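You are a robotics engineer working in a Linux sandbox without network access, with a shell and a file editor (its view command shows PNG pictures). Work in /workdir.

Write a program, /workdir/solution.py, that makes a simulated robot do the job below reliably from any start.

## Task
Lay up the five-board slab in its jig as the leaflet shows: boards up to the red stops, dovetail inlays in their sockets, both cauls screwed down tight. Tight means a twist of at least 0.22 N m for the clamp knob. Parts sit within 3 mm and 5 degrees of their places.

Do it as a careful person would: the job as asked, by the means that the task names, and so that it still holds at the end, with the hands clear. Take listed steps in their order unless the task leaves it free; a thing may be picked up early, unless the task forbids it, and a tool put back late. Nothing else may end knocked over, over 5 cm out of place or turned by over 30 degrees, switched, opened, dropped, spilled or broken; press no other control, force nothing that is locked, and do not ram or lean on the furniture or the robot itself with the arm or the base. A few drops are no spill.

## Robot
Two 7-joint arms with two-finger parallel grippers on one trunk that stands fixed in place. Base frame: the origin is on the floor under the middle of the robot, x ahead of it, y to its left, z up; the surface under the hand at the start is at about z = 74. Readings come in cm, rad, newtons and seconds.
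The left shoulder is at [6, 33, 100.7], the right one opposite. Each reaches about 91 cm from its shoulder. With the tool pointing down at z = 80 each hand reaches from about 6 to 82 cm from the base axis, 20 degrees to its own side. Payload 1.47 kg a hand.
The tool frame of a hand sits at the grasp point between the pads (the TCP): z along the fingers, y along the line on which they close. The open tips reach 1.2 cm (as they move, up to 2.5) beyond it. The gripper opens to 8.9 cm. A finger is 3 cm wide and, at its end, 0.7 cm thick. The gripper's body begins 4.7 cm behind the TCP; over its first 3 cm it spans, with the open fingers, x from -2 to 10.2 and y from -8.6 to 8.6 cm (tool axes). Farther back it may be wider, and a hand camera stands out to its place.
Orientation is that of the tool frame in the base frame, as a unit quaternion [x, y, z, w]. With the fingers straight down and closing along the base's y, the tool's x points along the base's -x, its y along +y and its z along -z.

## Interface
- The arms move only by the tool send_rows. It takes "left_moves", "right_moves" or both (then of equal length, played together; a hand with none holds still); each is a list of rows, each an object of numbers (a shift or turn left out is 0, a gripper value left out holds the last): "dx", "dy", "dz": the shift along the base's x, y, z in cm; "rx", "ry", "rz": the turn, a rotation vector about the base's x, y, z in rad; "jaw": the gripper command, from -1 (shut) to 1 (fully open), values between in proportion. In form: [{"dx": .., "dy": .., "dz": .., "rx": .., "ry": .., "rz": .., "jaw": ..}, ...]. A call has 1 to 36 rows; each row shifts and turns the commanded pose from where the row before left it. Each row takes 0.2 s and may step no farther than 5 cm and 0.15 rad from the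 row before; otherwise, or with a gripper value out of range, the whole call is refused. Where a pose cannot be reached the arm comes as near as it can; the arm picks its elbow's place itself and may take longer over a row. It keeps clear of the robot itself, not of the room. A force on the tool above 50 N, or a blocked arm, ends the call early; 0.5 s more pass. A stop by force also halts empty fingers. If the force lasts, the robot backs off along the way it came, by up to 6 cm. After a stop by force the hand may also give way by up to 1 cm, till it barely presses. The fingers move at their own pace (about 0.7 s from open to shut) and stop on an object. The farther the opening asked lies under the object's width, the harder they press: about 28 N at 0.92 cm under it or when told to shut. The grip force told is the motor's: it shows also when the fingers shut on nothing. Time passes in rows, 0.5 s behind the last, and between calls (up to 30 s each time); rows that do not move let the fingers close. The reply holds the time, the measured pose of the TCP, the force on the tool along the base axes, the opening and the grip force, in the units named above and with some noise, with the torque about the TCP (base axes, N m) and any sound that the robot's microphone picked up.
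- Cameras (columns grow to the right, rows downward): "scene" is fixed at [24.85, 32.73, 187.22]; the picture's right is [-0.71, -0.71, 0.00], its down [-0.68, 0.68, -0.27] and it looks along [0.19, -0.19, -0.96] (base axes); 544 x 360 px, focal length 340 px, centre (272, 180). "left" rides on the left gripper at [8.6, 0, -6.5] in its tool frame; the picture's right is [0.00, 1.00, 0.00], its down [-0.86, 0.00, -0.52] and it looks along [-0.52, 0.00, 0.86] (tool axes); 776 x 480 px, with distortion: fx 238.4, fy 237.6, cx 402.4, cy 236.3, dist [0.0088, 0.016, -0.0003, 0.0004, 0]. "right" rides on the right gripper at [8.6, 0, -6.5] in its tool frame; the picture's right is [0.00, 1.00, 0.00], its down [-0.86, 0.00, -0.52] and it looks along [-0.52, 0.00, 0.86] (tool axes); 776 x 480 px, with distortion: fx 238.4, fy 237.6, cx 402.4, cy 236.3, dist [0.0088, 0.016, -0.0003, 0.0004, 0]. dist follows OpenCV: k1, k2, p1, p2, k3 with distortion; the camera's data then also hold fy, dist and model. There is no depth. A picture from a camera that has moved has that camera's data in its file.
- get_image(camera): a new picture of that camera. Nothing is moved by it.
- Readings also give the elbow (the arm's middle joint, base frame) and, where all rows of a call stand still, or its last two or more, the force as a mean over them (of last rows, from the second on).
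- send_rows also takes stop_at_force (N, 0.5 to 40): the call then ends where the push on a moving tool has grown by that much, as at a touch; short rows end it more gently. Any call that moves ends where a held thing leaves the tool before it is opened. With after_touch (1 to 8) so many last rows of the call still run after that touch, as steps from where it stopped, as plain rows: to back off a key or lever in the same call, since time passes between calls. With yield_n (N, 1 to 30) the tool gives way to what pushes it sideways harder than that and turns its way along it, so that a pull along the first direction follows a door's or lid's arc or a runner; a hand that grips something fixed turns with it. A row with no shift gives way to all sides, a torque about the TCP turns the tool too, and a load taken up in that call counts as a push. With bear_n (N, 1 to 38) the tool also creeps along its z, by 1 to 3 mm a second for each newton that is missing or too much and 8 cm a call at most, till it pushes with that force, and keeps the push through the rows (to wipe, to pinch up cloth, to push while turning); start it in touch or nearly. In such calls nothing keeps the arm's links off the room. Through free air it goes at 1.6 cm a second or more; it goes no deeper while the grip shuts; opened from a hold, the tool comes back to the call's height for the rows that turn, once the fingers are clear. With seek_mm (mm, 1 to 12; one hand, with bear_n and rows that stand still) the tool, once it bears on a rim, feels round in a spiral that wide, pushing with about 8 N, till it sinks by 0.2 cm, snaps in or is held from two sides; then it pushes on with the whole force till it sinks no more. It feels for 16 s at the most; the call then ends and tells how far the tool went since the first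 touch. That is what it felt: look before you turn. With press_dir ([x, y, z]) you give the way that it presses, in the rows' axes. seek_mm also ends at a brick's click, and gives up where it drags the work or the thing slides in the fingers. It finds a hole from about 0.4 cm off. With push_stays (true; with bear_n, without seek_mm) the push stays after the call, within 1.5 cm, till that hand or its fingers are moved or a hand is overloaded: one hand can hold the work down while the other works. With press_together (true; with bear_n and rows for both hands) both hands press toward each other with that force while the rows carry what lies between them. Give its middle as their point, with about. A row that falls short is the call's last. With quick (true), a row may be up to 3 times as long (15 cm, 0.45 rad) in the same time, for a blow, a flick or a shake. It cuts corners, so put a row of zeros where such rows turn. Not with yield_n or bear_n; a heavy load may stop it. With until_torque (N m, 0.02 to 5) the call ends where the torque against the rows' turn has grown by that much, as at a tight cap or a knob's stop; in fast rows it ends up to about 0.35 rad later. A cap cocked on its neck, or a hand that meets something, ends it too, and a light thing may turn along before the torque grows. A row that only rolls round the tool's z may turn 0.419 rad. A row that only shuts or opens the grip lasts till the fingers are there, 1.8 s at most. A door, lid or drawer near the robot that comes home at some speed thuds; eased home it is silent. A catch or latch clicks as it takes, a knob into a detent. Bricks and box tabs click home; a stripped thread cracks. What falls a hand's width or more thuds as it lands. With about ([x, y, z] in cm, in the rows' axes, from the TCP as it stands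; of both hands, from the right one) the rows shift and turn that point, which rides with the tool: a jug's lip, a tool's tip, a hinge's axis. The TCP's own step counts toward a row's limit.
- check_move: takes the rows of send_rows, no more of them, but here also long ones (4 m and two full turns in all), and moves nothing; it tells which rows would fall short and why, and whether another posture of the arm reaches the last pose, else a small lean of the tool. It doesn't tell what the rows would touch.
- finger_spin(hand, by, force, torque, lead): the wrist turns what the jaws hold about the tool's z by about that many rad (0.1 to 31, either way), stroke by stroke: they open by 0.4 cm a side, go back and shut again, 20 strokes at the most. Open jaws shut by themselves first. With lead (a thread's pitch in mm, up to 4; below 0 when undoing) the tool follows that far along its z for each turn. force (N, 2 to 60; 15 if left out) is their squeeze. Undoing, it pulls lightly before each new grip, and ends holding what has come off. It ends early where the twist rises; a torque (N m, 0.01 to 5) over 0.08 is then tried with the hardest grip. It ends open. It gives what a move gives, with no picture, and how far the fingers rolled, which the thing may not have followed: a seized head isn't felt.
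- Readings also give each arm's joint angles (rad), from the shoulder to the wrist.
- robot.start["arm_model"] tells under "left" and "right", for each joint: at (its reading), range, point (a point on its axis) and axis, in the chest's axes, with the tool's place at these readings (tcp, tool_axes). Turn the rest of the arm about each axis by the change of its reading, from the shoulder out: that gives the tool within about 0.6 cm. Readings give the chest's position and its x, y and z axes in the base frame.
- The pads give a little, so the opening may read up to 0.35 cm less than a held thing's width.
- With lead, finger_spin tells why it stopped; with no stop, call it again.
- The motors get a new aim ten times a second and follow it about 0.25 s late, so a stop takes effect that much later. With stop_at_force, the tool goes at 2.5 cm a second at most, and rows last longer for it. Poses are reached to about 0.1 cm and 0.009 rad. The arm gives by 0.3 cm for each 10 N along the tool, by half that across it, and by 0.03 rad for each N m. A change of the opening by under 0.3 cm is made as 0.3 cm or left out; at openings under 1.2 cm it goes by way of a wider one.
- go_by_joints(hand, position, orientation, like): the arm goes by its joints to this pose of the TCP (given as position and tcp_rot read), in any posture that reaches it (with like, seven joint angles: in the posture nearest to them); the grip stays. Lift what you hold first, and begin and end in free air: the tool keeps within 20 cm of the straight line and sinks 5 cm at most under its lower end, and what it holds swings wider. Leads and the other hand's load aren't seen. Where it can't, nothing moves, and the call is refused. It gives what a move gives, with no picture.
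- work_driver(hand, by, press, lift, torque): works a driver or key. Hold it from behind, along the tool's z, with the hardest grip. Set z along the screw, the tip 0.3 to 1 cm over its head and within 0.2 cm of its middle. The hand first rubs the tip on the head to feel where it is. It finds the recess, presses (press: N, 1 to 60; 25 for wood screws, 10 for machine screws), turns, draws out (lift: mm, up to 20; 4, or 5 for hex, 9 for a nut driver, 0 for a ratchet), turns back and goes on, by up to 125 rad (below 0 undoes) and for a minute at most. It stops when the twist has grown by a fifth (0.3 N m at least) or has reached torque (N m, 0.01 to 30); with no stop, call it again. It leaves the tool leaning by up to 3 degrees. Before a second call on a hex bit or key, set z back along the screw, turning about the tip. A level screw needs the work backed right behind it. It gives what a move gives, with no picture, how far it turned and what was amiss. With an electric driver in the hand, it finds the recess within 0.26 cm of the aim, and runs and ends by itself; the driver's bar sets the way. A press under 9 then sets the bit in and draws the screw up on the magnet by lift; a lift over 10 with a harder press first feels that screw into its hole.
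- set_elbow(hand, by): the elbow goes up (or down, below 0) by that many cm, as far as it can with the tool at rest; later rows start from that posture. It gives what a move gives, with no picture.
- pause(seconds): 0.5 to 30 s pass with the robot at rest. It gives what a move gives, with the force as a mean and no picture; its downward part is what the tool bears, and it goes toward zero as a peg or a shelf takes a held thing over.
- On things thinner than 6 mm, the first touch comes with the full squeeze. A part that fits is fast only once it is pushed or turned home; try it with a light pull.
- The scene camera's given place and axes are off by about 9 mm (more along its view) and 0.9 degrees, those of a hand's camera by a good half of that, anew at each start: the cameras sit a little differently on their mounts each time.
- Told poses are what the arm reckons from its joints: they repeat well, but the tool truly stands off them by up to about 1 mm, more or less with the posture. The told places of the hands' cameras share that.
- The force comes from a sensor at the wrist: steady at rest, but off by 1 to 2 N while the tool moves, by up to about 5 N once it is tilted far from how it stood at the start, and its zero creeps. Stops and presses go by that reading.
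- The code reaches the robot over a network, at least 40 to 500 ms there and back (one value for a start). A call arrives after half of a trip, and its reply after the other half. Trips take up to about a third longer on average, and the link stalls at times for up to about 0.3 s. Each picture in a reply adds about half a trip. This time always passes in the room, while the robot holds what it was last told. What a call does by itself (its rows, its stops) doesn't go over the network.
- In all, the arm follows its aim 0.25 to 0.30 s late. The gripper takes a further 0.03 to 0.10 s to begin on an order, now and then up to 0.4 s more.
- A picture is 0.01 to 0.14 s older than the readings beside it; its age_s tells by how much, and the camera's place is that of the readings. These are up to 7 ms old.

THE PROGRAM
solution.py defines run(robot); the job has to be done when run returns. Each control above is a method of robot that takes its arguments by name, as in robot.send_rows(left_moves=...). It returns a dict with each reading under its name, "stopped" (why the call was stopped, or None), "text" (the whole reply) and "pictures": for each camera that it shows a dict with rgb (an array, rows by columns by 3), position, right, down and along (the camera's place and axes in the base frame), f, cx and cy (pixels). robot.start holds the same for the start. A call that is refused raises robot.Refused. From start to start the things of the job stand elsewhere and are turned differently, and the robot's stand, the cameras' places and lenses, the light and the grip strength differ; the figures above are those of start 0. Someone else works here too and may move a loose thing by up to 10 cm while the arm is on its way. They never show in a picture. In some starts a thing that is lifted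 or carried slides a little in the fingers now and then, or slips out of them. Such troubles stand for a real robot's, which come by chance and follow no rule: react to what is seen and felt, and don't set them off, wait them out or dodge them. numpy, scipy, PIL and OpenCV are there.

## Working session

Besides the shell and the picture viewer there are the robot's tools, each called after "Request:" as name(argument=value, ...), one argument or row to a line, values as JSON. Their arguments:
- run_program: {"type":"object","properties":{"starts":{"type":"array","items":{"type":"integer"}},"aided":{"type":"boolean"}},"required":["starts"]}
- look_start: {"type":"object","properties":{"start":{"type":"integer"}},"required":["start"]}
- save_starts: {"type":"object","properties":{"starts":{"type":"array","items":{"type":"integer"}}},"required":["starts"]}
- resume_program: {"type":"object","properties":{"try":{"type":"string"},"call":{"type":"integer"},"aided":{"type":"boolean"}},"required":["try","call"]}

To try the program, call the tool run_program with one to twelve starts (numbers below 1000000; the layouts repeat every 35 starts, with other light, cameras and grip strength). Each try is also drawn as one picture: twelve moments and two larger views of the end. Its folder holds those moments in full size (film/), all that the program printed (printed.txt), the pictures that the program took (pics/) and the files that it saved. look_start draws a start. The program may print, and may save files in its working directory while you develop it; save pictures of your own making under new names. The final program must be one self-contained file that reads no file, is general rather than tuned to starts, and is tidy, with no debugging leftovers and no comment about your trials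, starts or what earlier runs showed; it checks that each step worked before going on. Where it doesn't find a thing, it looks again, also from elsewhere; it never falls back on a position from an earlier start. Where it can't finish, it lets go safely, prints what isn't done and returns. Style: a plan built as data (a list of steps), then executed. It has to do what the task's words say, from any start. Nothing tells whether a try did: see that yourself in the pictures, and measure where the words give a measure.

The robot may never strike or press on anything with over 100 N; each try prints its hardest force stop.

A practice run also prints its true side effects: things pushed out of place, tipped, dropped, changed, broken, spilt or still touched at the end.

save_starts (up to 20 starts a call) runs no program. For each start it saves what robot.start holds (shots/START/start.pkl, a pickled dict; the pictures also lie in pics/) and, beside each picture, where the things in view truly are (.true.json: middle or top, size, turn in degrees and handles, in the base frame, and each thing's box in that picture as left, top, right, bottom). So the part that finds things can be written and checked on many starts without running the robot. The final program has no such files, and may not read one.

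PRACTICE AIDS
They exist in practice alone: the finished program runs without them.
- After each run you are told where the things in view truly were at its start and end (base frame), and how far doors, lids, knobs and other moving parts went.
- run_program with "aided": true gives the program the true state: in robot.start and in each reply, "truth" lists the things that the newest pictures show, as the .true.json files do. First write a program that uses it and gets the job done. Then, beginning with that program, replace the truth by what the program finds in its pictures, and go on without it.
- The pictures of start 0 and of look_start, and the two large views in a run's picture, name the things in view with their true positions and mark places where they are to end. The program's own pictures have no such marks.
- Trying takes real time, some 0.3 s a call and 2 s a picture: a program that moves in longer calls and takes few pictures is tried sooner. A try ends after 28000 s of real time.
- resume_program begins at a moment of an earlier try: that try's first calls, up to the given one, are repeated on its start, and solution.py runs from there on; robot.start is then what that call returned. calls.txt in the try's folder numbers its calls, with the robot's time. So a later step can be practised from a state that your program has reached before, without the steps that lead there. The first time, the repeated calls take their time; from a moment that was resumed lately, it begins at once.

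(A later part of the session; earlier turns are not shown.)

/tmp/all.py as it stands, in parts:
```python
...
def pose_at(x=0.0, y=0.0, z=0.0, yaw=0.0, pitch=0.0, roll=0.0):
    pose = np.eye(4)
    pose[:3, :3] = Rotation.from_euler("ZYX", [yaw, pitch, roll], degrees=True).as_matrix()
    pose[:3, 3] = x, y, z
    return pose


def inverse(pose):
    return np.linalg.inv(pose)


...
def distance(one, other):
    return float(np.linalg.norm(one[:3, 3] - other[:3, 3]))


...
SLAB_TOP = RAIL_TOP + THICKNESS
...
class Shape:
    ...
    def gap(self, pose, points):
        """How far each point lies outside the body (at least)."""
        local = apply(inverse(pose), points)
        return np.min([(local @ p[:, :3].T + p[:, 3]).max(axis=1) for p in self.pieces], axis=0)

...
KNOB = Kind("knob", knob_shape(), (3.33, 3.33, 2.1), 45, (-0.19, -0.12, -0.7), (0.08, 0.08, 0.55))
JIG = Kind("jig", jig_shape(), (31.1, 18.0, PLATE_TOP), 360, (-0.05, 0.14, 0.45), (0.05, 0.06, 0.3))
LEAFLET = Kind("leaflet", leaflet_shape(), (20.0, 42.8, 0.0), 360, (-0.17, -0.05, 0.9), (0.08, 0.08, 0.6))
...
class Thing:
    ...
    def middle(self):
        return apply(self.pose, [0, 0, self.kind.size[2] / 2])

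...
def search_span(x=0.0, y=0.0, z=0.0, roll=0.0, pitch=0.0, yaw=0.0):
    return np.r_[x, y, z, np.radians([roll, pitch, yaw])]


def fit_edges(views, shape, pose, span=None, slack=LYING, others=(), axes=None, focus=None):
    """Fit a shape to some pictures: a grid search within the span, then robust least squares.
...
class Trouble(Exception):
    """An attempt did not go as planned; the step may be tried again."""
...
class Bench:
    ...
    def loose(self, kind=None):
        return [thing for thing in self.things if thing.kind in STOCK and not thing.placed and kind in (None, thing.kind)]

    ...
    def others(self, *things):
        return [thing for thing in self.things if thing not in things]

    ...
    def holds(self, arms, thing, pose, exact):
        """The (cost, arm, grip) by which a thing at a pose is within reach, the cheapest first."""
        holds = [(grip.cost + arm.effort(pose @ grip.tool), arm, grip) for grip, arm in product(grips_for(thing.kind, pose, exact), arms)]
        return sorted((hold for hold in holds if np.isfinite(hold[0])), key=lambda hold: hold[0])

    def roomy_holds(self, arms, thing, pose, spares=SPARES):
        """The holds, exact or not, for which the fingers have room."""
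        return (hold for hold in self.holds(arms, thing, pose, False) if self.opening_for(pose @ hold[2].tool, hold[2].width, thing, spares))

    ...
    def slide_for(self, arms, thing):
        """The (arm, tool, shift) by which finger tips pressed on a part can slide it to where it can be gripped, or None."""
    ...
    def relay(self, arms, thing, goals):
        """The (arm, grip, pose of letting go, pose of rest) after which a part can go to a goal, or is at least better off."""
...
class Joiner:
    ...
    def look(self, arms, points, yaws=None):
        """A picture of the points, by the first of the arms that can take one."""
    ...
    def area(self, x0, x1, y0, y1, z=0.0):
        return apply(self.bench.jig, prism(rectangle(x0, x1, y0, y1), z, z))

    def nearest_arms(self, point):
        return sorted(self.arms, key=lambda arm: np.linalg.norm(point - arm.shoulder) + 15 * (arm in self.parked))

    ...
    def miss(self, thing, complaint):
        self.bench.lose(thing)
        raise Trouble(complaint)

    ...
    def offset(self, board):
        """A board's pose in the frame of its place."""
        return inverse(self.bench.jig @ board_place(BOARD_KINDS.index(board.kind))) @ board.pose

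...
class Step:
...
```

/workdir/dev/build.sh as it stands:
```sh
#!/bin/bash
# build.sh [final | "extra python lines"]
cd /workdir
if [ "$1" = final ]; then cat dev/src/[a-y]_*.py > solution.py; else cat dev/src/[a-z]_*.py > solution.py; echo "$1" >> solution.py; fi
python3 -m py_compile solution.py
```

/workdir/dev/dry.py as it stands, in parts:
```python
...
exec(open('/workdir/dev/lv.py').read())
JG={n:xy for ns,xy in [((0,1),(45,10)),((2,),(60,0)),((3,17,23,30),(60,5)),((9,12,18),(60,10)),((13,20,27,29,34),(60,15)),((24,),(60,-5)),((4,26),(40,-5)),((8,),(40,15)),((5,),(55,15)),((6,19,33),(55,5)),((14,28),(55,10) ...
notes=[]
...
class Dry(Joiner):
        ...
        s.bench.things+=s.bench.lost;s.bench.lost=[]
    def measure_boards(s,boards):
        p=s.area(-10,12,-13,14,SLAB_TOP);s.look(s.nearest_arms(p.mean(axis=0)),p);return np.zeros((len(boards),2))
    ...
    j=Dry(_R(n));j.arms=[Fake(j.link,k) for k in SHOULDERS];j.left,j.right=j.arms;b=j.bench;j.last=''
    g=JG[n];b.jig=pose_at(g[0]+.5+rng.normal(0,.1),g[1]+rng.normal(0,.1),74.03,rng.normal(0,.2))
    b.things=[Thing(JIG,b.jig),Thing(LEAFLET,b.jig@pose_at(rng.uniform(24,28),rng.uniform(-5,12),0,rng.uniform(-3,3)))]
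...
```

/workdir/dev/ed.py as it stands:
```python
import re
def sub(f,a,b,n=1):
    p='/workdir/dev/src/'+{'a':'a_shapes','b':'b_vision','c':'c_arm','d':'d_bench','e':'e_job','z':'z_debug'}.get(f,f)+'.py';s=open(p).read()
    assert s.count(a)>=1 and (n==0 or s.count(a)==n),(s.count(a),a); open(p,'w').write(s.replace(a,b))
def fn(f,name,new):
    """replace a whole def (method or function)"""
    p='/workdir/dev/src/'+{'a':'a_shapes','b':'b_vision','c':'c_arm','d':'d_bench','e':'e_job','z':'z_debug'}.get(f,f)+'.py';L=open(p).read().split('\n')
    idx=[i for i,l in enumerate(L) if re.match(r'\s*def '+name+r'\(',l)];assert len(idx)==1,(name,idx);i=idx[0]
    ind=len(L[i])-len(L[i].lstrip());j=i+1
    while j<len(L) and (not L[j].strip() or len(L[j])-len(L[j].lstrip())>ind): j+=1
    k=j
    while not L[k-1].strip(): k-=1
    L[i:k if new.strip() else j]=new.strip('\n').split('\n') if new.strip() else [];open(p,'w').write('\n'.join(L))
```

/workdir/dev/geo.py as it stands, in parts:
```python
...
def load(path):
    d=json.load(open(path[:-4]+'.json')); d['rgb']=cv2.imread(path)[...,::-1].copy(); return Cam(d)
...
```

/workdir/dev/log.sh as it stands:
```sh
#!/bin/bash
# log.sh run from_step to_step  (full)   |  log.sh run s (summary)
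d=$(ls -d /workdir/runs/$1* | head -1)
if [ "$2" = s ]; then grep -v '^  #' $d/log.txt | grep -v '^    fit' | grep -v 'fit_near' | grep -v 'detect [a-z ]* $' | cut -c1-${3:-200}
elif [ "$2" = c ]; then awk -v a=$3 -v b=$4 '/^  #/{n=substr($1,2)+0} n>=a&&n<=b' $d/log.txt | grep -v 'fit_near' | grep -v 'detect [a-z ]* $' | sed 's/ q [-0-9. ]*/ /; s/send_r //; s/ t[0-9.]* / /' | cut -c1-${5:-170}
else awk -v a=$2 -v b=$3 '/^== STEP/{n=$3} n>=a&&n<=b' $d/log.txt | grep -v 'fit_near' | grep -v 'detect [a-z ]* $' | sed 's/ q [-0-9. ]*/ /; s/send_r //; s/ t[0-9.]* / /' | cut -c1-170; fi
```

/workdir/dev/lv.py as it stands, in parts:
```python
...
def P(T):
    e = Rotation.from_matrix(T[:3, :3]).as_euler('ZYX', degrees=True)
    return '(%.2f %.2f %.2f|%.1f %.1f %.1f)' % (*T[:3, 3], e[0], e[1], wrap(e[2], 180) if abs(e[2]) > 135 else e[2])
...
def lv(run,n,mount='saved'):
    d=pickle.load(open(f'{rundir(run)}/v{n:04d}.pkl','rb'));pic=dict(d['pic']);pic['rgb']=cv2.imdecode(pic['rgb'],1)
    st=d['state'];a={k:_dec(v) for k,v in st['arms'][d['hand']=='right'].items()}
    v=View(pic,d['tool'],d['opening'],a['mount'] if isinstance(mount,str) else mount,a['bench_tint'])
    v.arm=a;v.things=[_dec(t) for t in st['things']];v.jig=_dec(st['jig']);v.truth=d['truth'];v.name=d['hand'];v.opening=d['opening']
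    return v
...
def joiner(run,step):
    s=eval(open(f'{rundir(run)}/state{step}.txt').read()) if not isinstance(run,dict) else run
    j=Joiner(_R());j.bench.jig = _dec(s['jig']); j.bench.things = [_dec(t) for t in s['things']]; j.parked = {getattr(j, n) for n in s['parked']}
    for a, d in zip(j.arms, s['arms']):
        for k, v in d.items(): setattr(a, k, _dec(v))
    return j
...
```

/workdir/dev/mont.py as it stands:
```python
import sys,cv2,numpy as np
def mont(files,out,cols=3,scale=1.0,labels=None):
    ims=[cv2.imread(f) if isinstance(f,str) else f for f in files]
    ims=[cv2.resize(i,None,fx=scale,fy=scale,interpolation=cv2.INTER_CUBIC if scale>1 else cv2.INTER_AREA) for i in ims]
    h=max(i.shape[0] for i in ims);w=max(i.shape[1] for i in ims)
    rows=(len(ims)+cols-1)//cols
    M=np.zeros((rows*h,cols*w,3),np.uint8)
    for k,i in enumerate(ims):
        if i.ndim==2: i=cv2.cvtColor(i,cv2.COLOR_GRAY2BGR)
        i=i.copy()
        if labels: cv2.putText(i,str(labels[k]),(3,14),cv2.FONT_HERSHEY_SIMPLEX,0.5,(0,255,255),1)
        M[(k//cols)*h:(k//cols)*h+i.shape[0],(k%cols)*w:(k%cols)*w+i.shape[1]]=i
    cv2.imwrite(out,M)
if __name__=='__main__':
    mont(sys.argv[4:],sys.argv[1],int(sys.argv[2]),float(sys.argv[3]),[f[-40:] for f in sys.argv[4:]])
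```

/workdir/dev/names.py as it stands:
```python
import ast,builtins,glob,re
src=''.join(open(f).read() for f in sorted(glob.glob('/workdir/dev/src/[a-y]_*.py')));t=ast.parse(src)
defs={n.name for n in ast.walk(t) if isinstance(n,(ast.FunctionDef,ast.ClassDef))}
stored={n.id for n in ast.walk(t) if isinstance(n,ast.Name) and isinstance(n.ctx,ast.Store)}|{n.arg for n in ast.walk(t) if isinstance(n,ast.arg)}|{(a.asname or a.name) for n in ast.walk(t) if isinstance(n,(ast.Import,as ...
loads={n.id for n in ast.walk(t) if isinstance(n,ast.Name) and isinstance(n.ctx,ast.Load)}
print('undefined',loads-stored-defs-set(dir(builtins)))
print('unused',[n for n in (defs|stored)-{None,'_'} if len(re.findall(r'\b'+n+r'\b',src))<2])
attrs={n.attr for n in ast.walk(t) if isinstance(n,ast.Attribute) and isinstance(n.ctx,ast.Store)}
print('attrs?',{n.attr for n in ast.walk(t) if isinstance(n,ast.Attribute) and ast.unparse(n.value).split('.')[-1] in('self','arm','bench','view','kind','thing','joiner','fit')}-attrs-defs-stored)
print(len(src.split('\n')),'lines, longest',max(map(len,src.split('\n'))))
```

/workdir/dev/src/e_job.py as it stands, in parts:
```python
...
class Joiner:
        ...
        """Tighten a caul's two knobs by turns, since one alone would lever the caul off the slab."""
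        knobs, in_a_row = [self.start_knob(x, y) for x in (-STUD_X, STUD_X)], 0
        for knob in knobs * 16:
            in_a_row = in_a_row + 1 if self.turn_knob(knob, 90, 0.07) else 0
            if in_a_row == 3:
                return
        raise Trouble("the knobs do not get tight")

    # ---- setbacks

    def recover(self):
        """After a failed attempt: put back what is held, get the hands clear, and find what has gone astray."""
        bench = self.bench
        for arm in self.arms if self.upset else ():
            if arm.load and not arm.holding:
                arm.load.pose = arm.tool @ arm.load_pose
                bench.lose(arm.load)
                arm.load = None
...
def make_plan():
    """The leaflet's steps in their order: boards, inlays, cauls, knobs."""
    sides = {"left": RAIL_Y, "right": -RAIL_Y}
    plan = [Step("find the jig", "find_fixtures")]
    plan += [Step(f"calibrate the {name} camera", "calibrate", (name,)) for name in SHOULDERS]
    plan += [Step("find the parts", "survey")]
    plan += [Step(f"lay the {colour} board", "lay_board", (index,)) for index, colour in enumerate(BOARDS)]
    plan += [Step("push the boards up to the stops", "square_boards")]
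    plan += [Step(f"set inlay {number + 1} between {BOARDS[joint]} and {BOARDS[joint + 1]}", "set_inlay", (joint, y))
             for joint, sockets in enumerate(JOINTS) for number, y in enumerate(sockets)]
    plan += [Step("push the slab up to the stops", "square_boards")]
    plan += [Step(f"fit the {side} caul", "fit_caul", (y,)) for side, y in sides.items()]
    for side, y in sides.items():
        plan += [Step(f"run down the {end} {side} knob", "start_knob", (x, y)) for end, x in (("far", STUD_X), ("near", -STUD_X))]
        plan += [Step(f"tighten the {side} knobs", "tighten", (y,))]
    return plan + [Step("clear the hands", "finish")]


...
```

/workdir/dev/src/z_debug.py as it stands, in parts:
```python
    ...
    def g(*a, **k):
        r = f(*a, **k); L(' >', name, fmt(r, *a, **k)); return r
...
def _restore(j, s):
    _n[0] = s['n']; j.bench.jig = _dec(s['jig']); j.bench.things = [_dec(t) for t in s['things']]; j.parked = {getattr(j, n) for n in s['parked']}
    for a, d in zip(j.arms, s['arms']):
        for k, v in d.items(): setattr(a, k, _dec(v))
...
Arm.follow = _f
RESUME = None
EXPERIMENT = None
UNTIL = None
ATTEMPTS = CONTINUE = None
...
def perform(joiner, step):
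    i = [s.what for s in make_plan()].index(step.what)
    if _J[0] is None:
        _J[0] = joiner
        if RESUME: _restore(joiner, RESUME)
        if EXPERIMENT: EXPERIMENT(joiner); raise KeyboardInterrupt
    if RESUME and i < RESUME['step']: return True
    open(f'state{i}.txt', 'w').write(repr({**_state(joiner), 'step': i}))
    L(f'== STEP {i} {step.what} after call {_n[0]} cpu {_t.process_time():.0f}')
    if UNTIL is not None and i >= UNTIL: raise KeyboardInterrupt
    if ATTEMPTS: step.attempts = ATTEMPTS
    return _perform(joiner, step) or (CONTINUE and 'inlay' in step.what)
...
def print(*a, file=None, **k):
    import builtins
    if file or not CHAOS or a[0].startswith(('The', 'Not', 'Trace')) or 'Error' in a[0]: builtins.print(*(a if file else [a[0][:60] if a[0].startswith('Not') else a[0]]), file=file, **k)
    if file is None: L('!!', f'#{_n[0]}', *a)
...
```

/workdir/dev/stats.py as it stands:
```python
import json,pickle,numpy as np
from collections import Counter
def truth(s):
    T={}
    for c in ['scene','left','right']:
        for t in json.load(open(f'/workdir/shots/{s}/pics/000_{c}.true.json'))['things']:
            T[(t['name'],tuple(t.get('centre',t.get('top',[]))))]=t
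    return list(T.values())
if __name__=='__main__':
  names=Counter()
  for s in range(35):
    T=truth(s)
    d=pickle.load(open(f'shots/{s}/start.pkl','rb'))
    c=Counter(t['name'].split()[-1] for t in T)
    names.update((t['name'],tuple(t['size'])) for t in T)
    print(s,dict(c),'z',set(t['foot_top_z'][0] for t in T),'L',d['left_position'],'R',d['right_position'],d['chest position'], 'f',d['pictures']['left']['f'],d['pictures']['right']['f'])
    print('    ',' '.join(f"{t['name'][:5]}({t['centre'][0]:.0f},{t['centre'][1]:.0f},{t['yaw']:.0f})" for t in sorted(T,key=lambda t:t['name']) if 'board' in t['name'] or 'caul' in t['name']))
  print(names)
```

```bash
cd /workdir; python3 - <<'E'
s=open('dev/dry.py').read()
s=s.replace("JG=pickle.load(open('dev/jigs.pkl','rb'));","JG={n:xy for ns,xy in [((0,1),(45,10)),((2,),(60,0)),((3,17,23,30),(60,5)),((9,12,18),(60,10)),((13,20,27,29,34),(60,15)),((24,),(60,-5)),((4,26),(40,-5)),((8,),(40,15)),((5,),(55,15)),((6,19,33),(55,5)),((14,28),(55,10)),((10,11,15,22,25),(55,0)),((7,),(50,10)),((16,),(50,5)),((21,31,32),(50,0))] for n in ns};")
s=s.replace("g=JG[n]['left'][0];b.jig=pose_at(round(g[0,3]/5-.1)*5+.5+rng.normal(0,.1),round(g[1,3]/5)*5+rng.normal(0,.1)","g=JG[n];b.jig=pose_at(g[0]+.5+rng.normal(0,.1),g[1]+rng.normal(0,.1)")
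open('dev/dry.py','w').write(s)
E
(OMP_NUM_THREADS=1 timeout 570 python3 dev/dry.py 0 0 $(seq 13 23) > /tmp/d0.txt 2>&1 &  OMP_NUM_THREADS=1 timeout 570 python3 dev/dry.py 0 0 $(seq 24 34) > /tmp/d1.txt 2>&1; wait); cat /tmp/d0.txt /tmp/d1.txt
```

```text
13 ok rp ri ri ri ri ri k30/90 rk 10s
14 ok ri ri k16/135 6s
15 ok ri ri slide rk 8s
16 ok drag ri 6s
17 ok drag rp ri rk k16/135 k24/90 7s
18 ok rp ri ri ri k24/45 7s
19 ok ri ri ri slide 8s
20 ok ri ri ri ri k30/90 8s
21 ok ri slide 6s
22 ok ri ri slide 8s
23 ok rp ri k16/135 k24/90 6s
24 ok ri ri k24/90 k16/135 6s
25 ok narrow ri ri 6s
26 ok  4s
27 ok ri ri ri ri slide k30/90 10s
28 ok ri k16/135 5s
29 ok rp ri ri ri ri ri rk k30/90 9s
30 ok rp ri ri rk k16/135 k24/90 7s
31 ok ri ri ri 7s
32 ok rr 5s
33 ok ri ri rk 8s
34 ok drag rp ri ri ri ri ri slide k30/90 rk 11s
```

```bash
cd /workdir; cat > /tmp/e.py <<'E'
exec(open('/workdir/dev/ed.py').read())
sub('z',"        if RESUME: _restore(joiner, RESUME)\n","        if RESUME: _restore(joiner, RESUME)\n        joiner.bench.lost += [Thing(k, pose_at(x, y, 75)) for k, x, y in LOST]\n")
sub('z',"RESUME = None\n","RESUME = None\nLOST = []\n")
E
python3 /tmp/e.py
cat > dev/resv.sh <<'E'
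#!/bin/bash
# resv.sh run picture_call step [extra]: build for resuming right after a picture
d=$(ls -d /workdir/runs/$1* | head -1)
st=$(python3 -c "
import pickle
s=pickle.load(open('$d/v%04d.pkl'%$2,'rb'))['state'];s['step']=$3;s['n']=$2-1;print(repr(s))")
/workdir/dev/build.sh "RESUME=$st
$4"; echo resume at call $(($2-1))
E
chmod +x dev/resv.sh; dev/resv.sh 019_start27 463 15 "LOST=[(INLAY,62.4,8)];UNTIL=17;ATTEMPTS=3"
(for s in 1 2 3; do OMP_NUM_THREADS=1 nice python3 dev/dry.py $s 0.4 > /tmp/dm$s.txt 2>&1; done) > /dev/null 2>&1 &
```

```text
resume at call 462
```

Request:
resume_program(
  try="019_start27",
  call=462,
  aided=true,
)

```text
start 27: the program ran to its end; ended at 1085 s after 114 calls; force stops 0; side effects: none; picture: runs/020_start27/film.png
truly, at the start (base frame, cm): grey slab board middle [60.7, 45.4, 75.0], turned -85.0 degrees; dovetail inlay middle [49.1, -33.1, 75.2], turned 127.0 degrees; dovetail inlay middle [42.2, 15.5, 75.2], turned -84.0 degrees; pink slab board middle [76.4, 47.9, 75.0], turned -95.0 degrees; dovetail inlay middle [72.5, -19.6, 75.2], turned 37.0 degrees; dovetail inlay middle [89.0, -18.2, 75.2], turned -57.0 degrees; cream slab board middle [44.5, 43.9, 75.0], turned -79.0 degrees; dovetail inlay middle [60.4, -29.3, 75.2], turned 3.0 degrees; red slab board middle [69.0, 44.1, 75.0], turned 91.0 degrees; dovetail inlay middle [80.9, -5.8, 75.2], turned -170.0 degrees; dovetail inlay middle [54.2, -14.3, 75.2], turned 60.0 degrees; brown slab board middle [53.2, 47.3, 75.0], turned -91.0 degrees; clamping caul middle [60.8, -2.5, 75.0], turned -88.0 degrees; clamping caul middle [76.3, -12.0, 75.0], turned -91.0 degrees; clamp knob middle [60.3, -19.0, 75.0], turned -23.0 degrees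; clamp knob middle [68.9, -27.5, 75.0], turned -19.0 degrees
truly, at the end (base frame, cm): grey slab board middle [52.8, 14.9, 78.0], turned -90.0 degrees; dovetail inlay middle [55.0, 11.9, 79.2], turned -90.0 degrees; dovetail inlay middle [63.7, 13.6, 79.2], turned -89.0 degrees; pink slab board middle [57.2, 14.9, 78.0], turned -90.0 degrees; dovetail inlay middle [59.4, 17.0, 79.2], turned 91.0 degrees; dovetail inlay middle [55.0, 20.9, 79.2], turned 90.0 degrees; cream slab board middle [61.6, 15.0, 78.0], turned -90.0 degrees; dovetail inlay middle [59.4, 8.8, 79.2], turned 91.0 degrees; red slab board middle [66.0, 15.0, 78.0], turned -90.0 degrees; dovetail inlay middle [68.2, 9.9, 79.2], turned -90.0 degrees; dovetail inlay middle [68.2, 19.5, 79.2], turned 91.0 degrees; brown slab board middle [70.4, 15.0, 78.0], turned -90.0 degrees; clamping caul middle [60.8, -2.5, 75.0], turned -88.0 degrees; clamping caul middle [76.3, -12.0, 75.0], turned -91.0 degrees; clamp knob middle [60.3, -19.0, 75.0], turned -23.0 degrees; clamp knob middle [68.9, -27.5, 75.0], turned -19.0 degrees
```

```bash
cd /workdir; dev/log.sh 020 s 190 | grep -v inspect; cat /tmp/dm*.txt | grep -v ' ok '; cat /tmp/dm*.txt | wc -l; grep PIC runs/019_start26/log.txt | awk '{print substr($1,2)}' | awk '$1>932' | head -1
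```

```text
== STEP 15 set inlay 1 between pink and grey after call 462 cpu 1
 > look_round inlay [62.4   8.   76.56] 10 views 3 -> [68.82  4.68 79.98] (70.01 4.78 80.04|-85.2 -0.2 92.8) slant 93 sup 0.67 TRUE [('dovet', [63.7, 13.7, 79.2], -90.0, 0), ('dovet', [59.4,
 > look_round inlay [68.82  4.68 79.98] 4 views 3 -> [68.72  4.64 79.99] (67.52 4.55 80.04|-85.3 -2.0 -92.2) slant 92 sup 0.64 TRUE [('dovet', [68.7, 4.7, 80.0], 165.0, 90), ('dovet', [68.2,
 > relay inlay left slant 92 90 90 from (68.58 4.76 81.87|4.4 -7.8 -2.0) to (52.54 4.51 81.88|0.1 -10.0 0.0)
 > pick left inlay (67.52 4.58 80.05|-85.6 -2.0 -92.2) grip (0.00 -1.87 0.92|-90.0 -80.0 -0.0) exact False load (-1.23 0.00 1.66|90.0 0.0 79.9)
 > release inlay in jig (-8.92 -10.45 5.89|-90.1 -0.0 -90.1)
 > relay inlay left slant 90 20 0 from (53.61 4.51 82.09|0.1 30.0 0.0) to (51.63 3.32 81.89|45.1 -40.0 0.0)
 > pick left inlay (51.63 4.53 80.01|-89.0 -0.0 -90.0) grip (-0.00 -2.07 2.00|90.0 -60.0 0.0) exact False load (-0.72 0.00 2.84|90.0 0.0 119.7)
 > release inlay in jig (-7.90 -10.82 5.22|-45.0 0.1 -20.1)
 > lose inlay (52.81 4.51 79.01|-44.9 0.0 0.0) by regrip TRUE [('dovet', [52.4, 4.0, 80.2], 45.0, 0), ('dovet', [59.4, 8.9, 79.2], 90.0, 0)]
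 > look_round inlay [52.81  4.51 76.56] 10 views 3 -> [52.39  3.88 80.02] (52.39 3.88 78.82|135.7 0.1 -0.1) slant 0 sup 0.91 TRUE [('dovet', [63.7, 13.7, 79.2], -90.0, 0), ('dovet', [59.4, 1
 > look_round inlay [52.39  3.88 80.02] 4 views 3 -> [52.41  3.92 80.05] (52.40 3.91 78.85|-44.4 0.0 -0.2) slant 0 sup 0.71 TRUE [('dovet', [52.4, 4.0, 80.2], 45.0, 0)]
 > pick left inlay (52.39 3.96 78.86|-44.4 0.0 0.0) grip (0.00 0.00 3.60|90.0 0.0 0.0) exact True load (0.05 -0.00 3.61|90.0 -0.0 -0.1)
 > release inlay in jig (-5.46 5.94 3.80|0.5 -0.2 -0.1)
== STEP 16 set inlay 2 between pink and grey after call 550 cpu 31
 > pick right inlay (49.08 -33.17 74.05|37.1 -0.0 -0.0) grip (0.00 0.00 3.60|-90.0 0.0 0.0) exact True load (0.02 -0.00 3.60|-90.0 0.0 0.2)
 > release inlay in jig (-5.49 -3.07 3.97|-180.0 0.1 0.1)
== STEP 17 push the slab up to the stops after call 576 cpu 32
real 226 s, cpu 32, pics 24
13 FAIL run down the near right knob: no way to grip the knob; last moved knob (79.17 1.11 74.03|38.0 0.0 0.0); jig [60.59 15.11] slide rp ri ri ri ri ri k30/90 20s
18 FAIL set inlay 2 between pink and grey: no way to grip the inlay; last moved inlay (81.23 -44.44 74.03|-95.3 0.0 0.0); jig [60.47  9.94] rp ri ri ri ri 19s
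103
941
```

```bash
cd /workdir; ls /tmp/fail*; cat > /tmp/f.py <<'E'
exec(open('/workdir/dev/lv.py').read())
for f in sorted(glob.glob('/tmp/fail_*.pkl')):
    j=joiner(pickle.load(open(f,'rb')),0);b=j.bench
    print(f,'leaflet',P(b.things[1].pose))
    for t in b.loose():
        if t.kind.small and t.middle[0]>75:
            print(' ',t.kind.name,P(t.pose),'holds',len(b.holds(j.arms,t,t.pose,False)),'roomy',len(list(b.roomy_holds(j.arms,t,t.pose))),'gap leaflet %.1f'%LEAFLET.shape.gap(b.things[1].pose,[t.middle])[0],'relay',bool(b.relay(j.arms,t,[b.jig@pose_at(0,0,5)])),'slide',bool(b.slide_for(j.arms,t)))
E
OMP_NUM_THREADS=1 python3 /tmp/f.py; dev/resv.sh 019_start26 941 24 "LOST=[(KNOB,37,-27.7)];ATTEMPTS=3"
```

```text
/tmp/fail_1_13.pkl
/tmp/fail_2_18.pkl
/tmp/fail_3_34.pkl
/tmp/fail_1_13.pkl leaflet (87.65 11.45 74.03|0.7 0.0 0.0)
/tmp/fail_2_18.pkl leaflet (85.24 17.58 74.03|-0.3 0.0 0.0)
  knob (75.60 -26.10 74.03|108.0 0.0 0.0) holds 637 roomy 637 gap leaflet 22.3 relay True slide True
  knob (82.46 -29.27 74.03|26.0 0.0 0.0) holds 254 roomy 254 gap leaflet 25.5 relay True slide True
/tmp/fail_3_34.pkl leaflet (88.14 12.22 74.03|-0.7 0.0 0.0)
  inlay (80.70 -21.10 74.03|-158.0 0.0 0.0) holds 284 roomy 284 gap leaflet 12.0 relay True slide True
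  inlay (87.60 -27.20 74.03|37.0 0.0 0.0) holds 142 roomy 142 gap leaflet 18.0 relay True slide True
  knob (90.10 -15.90 74.03|137.0 0.0 0.0) holds 42 roomy 42 gap leaflet 6.7 relay True slide True
resume at call 940
```

Request:
resume_program(
  try="019_start26",
  call=940,
  aided=true,
)

```text
start 26: the program ran to its end; ended at 2117 s after 249 calls; force stops 0; side effects: none; picture: runs/021_start26/film.png
truly, at the start (base frame, cm): grey slab board middle [40.8, 26.5, 75.0], turned -89.0 degrees; dovetail inlay middle [65.4, -56.3, 75.2], turned -118.0 degrees; dovetail inlay middle [53.8, -41.8, 75.2], turned -100.0 degrees; pink slab board middle [60.5, 16.8, 75.0], turned -96.0 degrees; dovetail inlay middle [66.9, -36.0, 75.2], turned -136.0 degrees; dovetail inlay middle [40.0, -40.7, 75.2], turned -12.0 degrees; cream slab board middle [23.7, 25.2, 75.0], turned -90.0 degrees; dovetail inlay middle [50.6, -49.2, 75.2], turned -158.0 degrees; red slab board middle [52.4, 29.2, 75.0], turned 90.0 degrees; dovetail inlay middle [60.9, -13.3, 75.2], turned 144.0 degrees; dovetail inlay middle [33.4, -41.9, 75.2], turned 51.0 degrees; brown slab board middle [33.6, 28.6, 75.0], turned -94.0 degrees; clamping caul middle [39.0, -22.6, 75.0], turned -96.0 degrees; clamping caul middle [40.2, -29.5, 75.0], turned -93.0 degrees; clamp knob middle [47.0, -35.1, 75.0], turned 179.0 degrees; clamp knob middle [35.6, -50.4, 75.0], turned 115.0 degrees
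truly, at the end (base frame, cm): grey slab board middle [32.8, -5.0, 78.0], turned -90.0 degrees; dovetail inlay middle [43.8, -6.4, 79.2], turned -90.0 degrees; dovetail inlay middle [39.4, -3.0, 79.2], turned -90.0 degrees; pink slab board middle [37.2, -5.0, 78.0], turned -90.0 degrees; dovetail inlay middle [35.0, 1.0, 79.2], turned 90.0 degrees; dovetail inlay middle [39.4, -11.1, 79.2], turned 90.0 degrees; cream slab board middle [41.6, -5.0, 78.0], turned -90.0 degrees; dovetail inlay middle [48.2, -0.5, 79.2], turned -90.0 degrees; red slab board middle [46.0, -5.0, 78.0], turned -90.0 degrees; dovetail inlay middle [35.0, -8.0, 79.2], turned -90.0 degrees; dovetail inlay middle [48.1, -10.1, 79.2], turned 90.0 degrees; brown slab board middle [50.4, -5.0, 78.0], turned -90.0 degrees; clamping caul middle [40.6, -15.5, 80.0], turned -90.0 degrees; clamping caul middle [40.5, 5.5, 80.0], turned 90.0 degrees; clamp knob middle [26.5, -15.5, 82.0], turned 179.0 degrees; clamp knob middle [26.5, 5.5, 82.0], turned 177.0 degrees
The slab is laid up and clamped.
```

```bash
cd /workdir; dev/log.sh 021 s 200 | grep -v inspect; cat /tmp/dm*.txt | grep -v ' ok '; cat /tmp/dm*.txt | grep -E 'narrow|crowd|near[0-9]'
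```

```text
== STEP 24 run down the near right knob after call 940 cpu 1
 > look_round knob [ 37.   -27.7   76.53] 10 views 3 -> [ 24.76 -16.68  82.17] (25.46 -16.66 81.39|-51.1 -29.0 32.2) slant 42 sup 0.34 TRUE [('clamp', [46.4, -36.2, 75.7], -155.0, 90)]
 > look_round knob [ 24.76 -16.68  82.17] 4 views 3 -> None TRUE []
 > look_round knob [ 31.49 -22.03  76.53] 10 views 3 -> None TRUE []
 > look_round knob [ 31.51 -39.03  76.53] 10 views 3 -> None TRUE [('clamp', [46.4, -36.2, 75.7], -155.0, 90)]
 > look_round knob [ 48.49 -22.01  76.53] 10 views 3 -> None TRUE [('clamp', [46.4, -36.2, 75.7], -155.0, 90)]
 > look_round knob [ 48.51 -39.01  76.53] 10 views 3 -> [ 46.42 -36.19  75.7 ] (45.97 -35.24 75.70|25.5 -44.6 90.0) slant 90 sup 0.81 TRUE [('clamp', [46.4, -36.2, 75.7], -155.0, 90)]
 > look_round knob [ 46.42 -36.19  75.7 ] 4 views 3 -> [ 46.4  -36.17  75.66] (45.94 -35.23 75.67|25.9 -0.4 90.4) slant 90 sup 0.64 TRUE [('clamp', [46.4, -36.2, 75.7], -155.0, 90)]
 > relay knob right slant 90 20 0 from (46.78 -36.94 77.61|-64.3 30.4 0.5) to (42.50 -33.45 76.83|-89.9 -40.0 -0.0)
 > pick right knob (45.94 -35.19 75.67|25.6 -0.4 90.4) grip (0.00 1.96 1.86|-90.0 -60.0 0.0) exact False load (-0.66 -0.00 2.72|-90.0 0.0 -119.9)
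 > release knob in jig (2.02 -29.67 0.32|-0.1 -0.0 19.9)
 > lose knob (42.50 -35.01 74.03|0.1 0.0 0.0) by regrip TRUE [('clamp', [42.5, -34.4, 75.0], 159.0, 0)]
 > look_round knob [ 42.5  -35.01  76.53] 10 views 3 -> [ 42.48 -34.39  75.06] (42.48 -34.39 74.01|45.7 0.2 0.1) slant 0 sup 0.80 TRUE [('clamp', [42.5, -34.4, 75.0], 159.0, 0)]
 > look_round knob [ 42.48 -34.39  75.06] 4 views 3 -> [ 42.48 -34.4   75.06] (42.45 -34.41 74.01|46.7 1.1 0.9) slant 1 sup 0.64 TRUE [('clamp', [42.5, -34.4, 75.0], 159.0, 0)]
 > pick right knob (42.46 -34.38 74.01|45.9 0.0 0.0) grip (0.00 0.00 2.97|-90.0 0.0 0.0) exact True load (-0.02 -0.00 2.95|-90.0 0.0 -0.2)
 > release knob in jig (-14.00 -10.52 7.84|90.3 0.1 -0.1)
 > turn_knob 2025 tight False [('clamp', [26.5, -15.5, 82.1], -23.0, 0)]
== STEP 25 tighten the right knobs after call 1096 cpu 56
 > turn_knob 90 tight False [('clamp', [26.5, -15.5, 82.1], -112.0, 0)]
 > turn_knob 90 tight False []
 > turn_knob 90 tight True [('clamp', [26.5, -15.5, 82.0], 179.0, 0)]
 > turn_knob 90 tight True []
 > turn_knob 90 tight True [('clamp', [26.5, -15.5, 82.0], 179.0, 0)]
== STEP 26 clear the hands after call 1188 cpu 57
!! #1189 The slab is laid up and clamped.
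real 558 s, cpu 57, pics 32
13 FAIL run down the near right knob: no way to grip the knob; last moved knob (79.17 1.11 74.03|38.0 0.0 0.0); jig [60.59 15.11] slide rp ri ri ri ri ri k30/90 20s
18 FAIL set inlay 2 between pink and grey: no way to grip the inlay; last moved inlay (81.23 -44.44 74.03|-95.3 0.0 0.0); jig [60.47  9.94] rp ri ri ri ri 19s
34 FAIL lay the pink board: no way to grip the pink board; last moved pink board (89.79 57.63 74.03|-174.1 0.0 0.0); jig [60.63 15.09] drag 2s
15 ok ri ri slide rc narrow rk 11s
25 ok narrow ri 7s
25 ok narrow ri ri ri 9s
```

```bash
cd /workdir; cat > /tmp/e.py <<'E'
exec(open('/workdir/dev/ed.py').read())
fn('e','measure_boards','''
    def measure_in_jig(self, parts):
        """Take a picture of the jig, and measure the parts that lie in it against it; None for one that is not seen."""
        bench, points = self.bench, self.area(-10, 12, -13, 14, SLAB_TOP)
        view = self.look(self.nearest_arms(points.mean(axis=0)), points)
        jig = fit_edges([view], JIG.shape, bench.jig, search_span(0.3, 0.3, yaw=0.5), others=bench.things[1:]).pose
        for part in parts:
            guess = jig @ inverse(bench.jig) @ part.pose
            fit = fit_edges([view], part.kind.shape, guess, search_span(0.6, 0.9, yaw=1.5), others=bench.others(part))
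            yield bench.jig @ inverse(jig) @ fit.pose if fit.support > (0.3 if part.kind.small else 0.5) else None

    def measure_boards(self, boards):
        """Tell how far each of the boards on the rails lies off its place along x and y."""
        for board, pose in zip(boards, self.measure_in_jig(boards)):
            if pose is None:
                self.miss(board, f"the {board.kind.name} is not seen in its place")
            board.pose = pose
        return np.array([self.offset(board)[:2, 3] for board in boards])
''')
sub('e','''    # ---- setbacks
''','''    def inspect_slab(self):
        """See that the clamping has left every part in its place."""
        parts = [thing for thing in self.bench.things if thing.placed and thing.kind is not KNOB]
        for part, pose in zip(parts, self.measure_in_jig(parts)):
            if pose is None or distance(pose, part.pose) > 0.3:
                raise Trouble(f"the {part.kind.name} is not seen in its place")

    # ---- setbacks
''')
sub('e','''plan + [Step("clear the hands", "finish")]''','''plan + [Step("check the slab", "inspect_slab", attempts=2), Step("clear the hands", "finish")]''')
E
python3 /tmp/e.py; python3 dev/names.py; dev/build.sh "CHAOS={'inlay':0.02,'knob':0.03,'board':0.04,'caul':0.05}"
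```

```text
undefined set()
unused []
attrs? set()
1868 lines, longest 149
```

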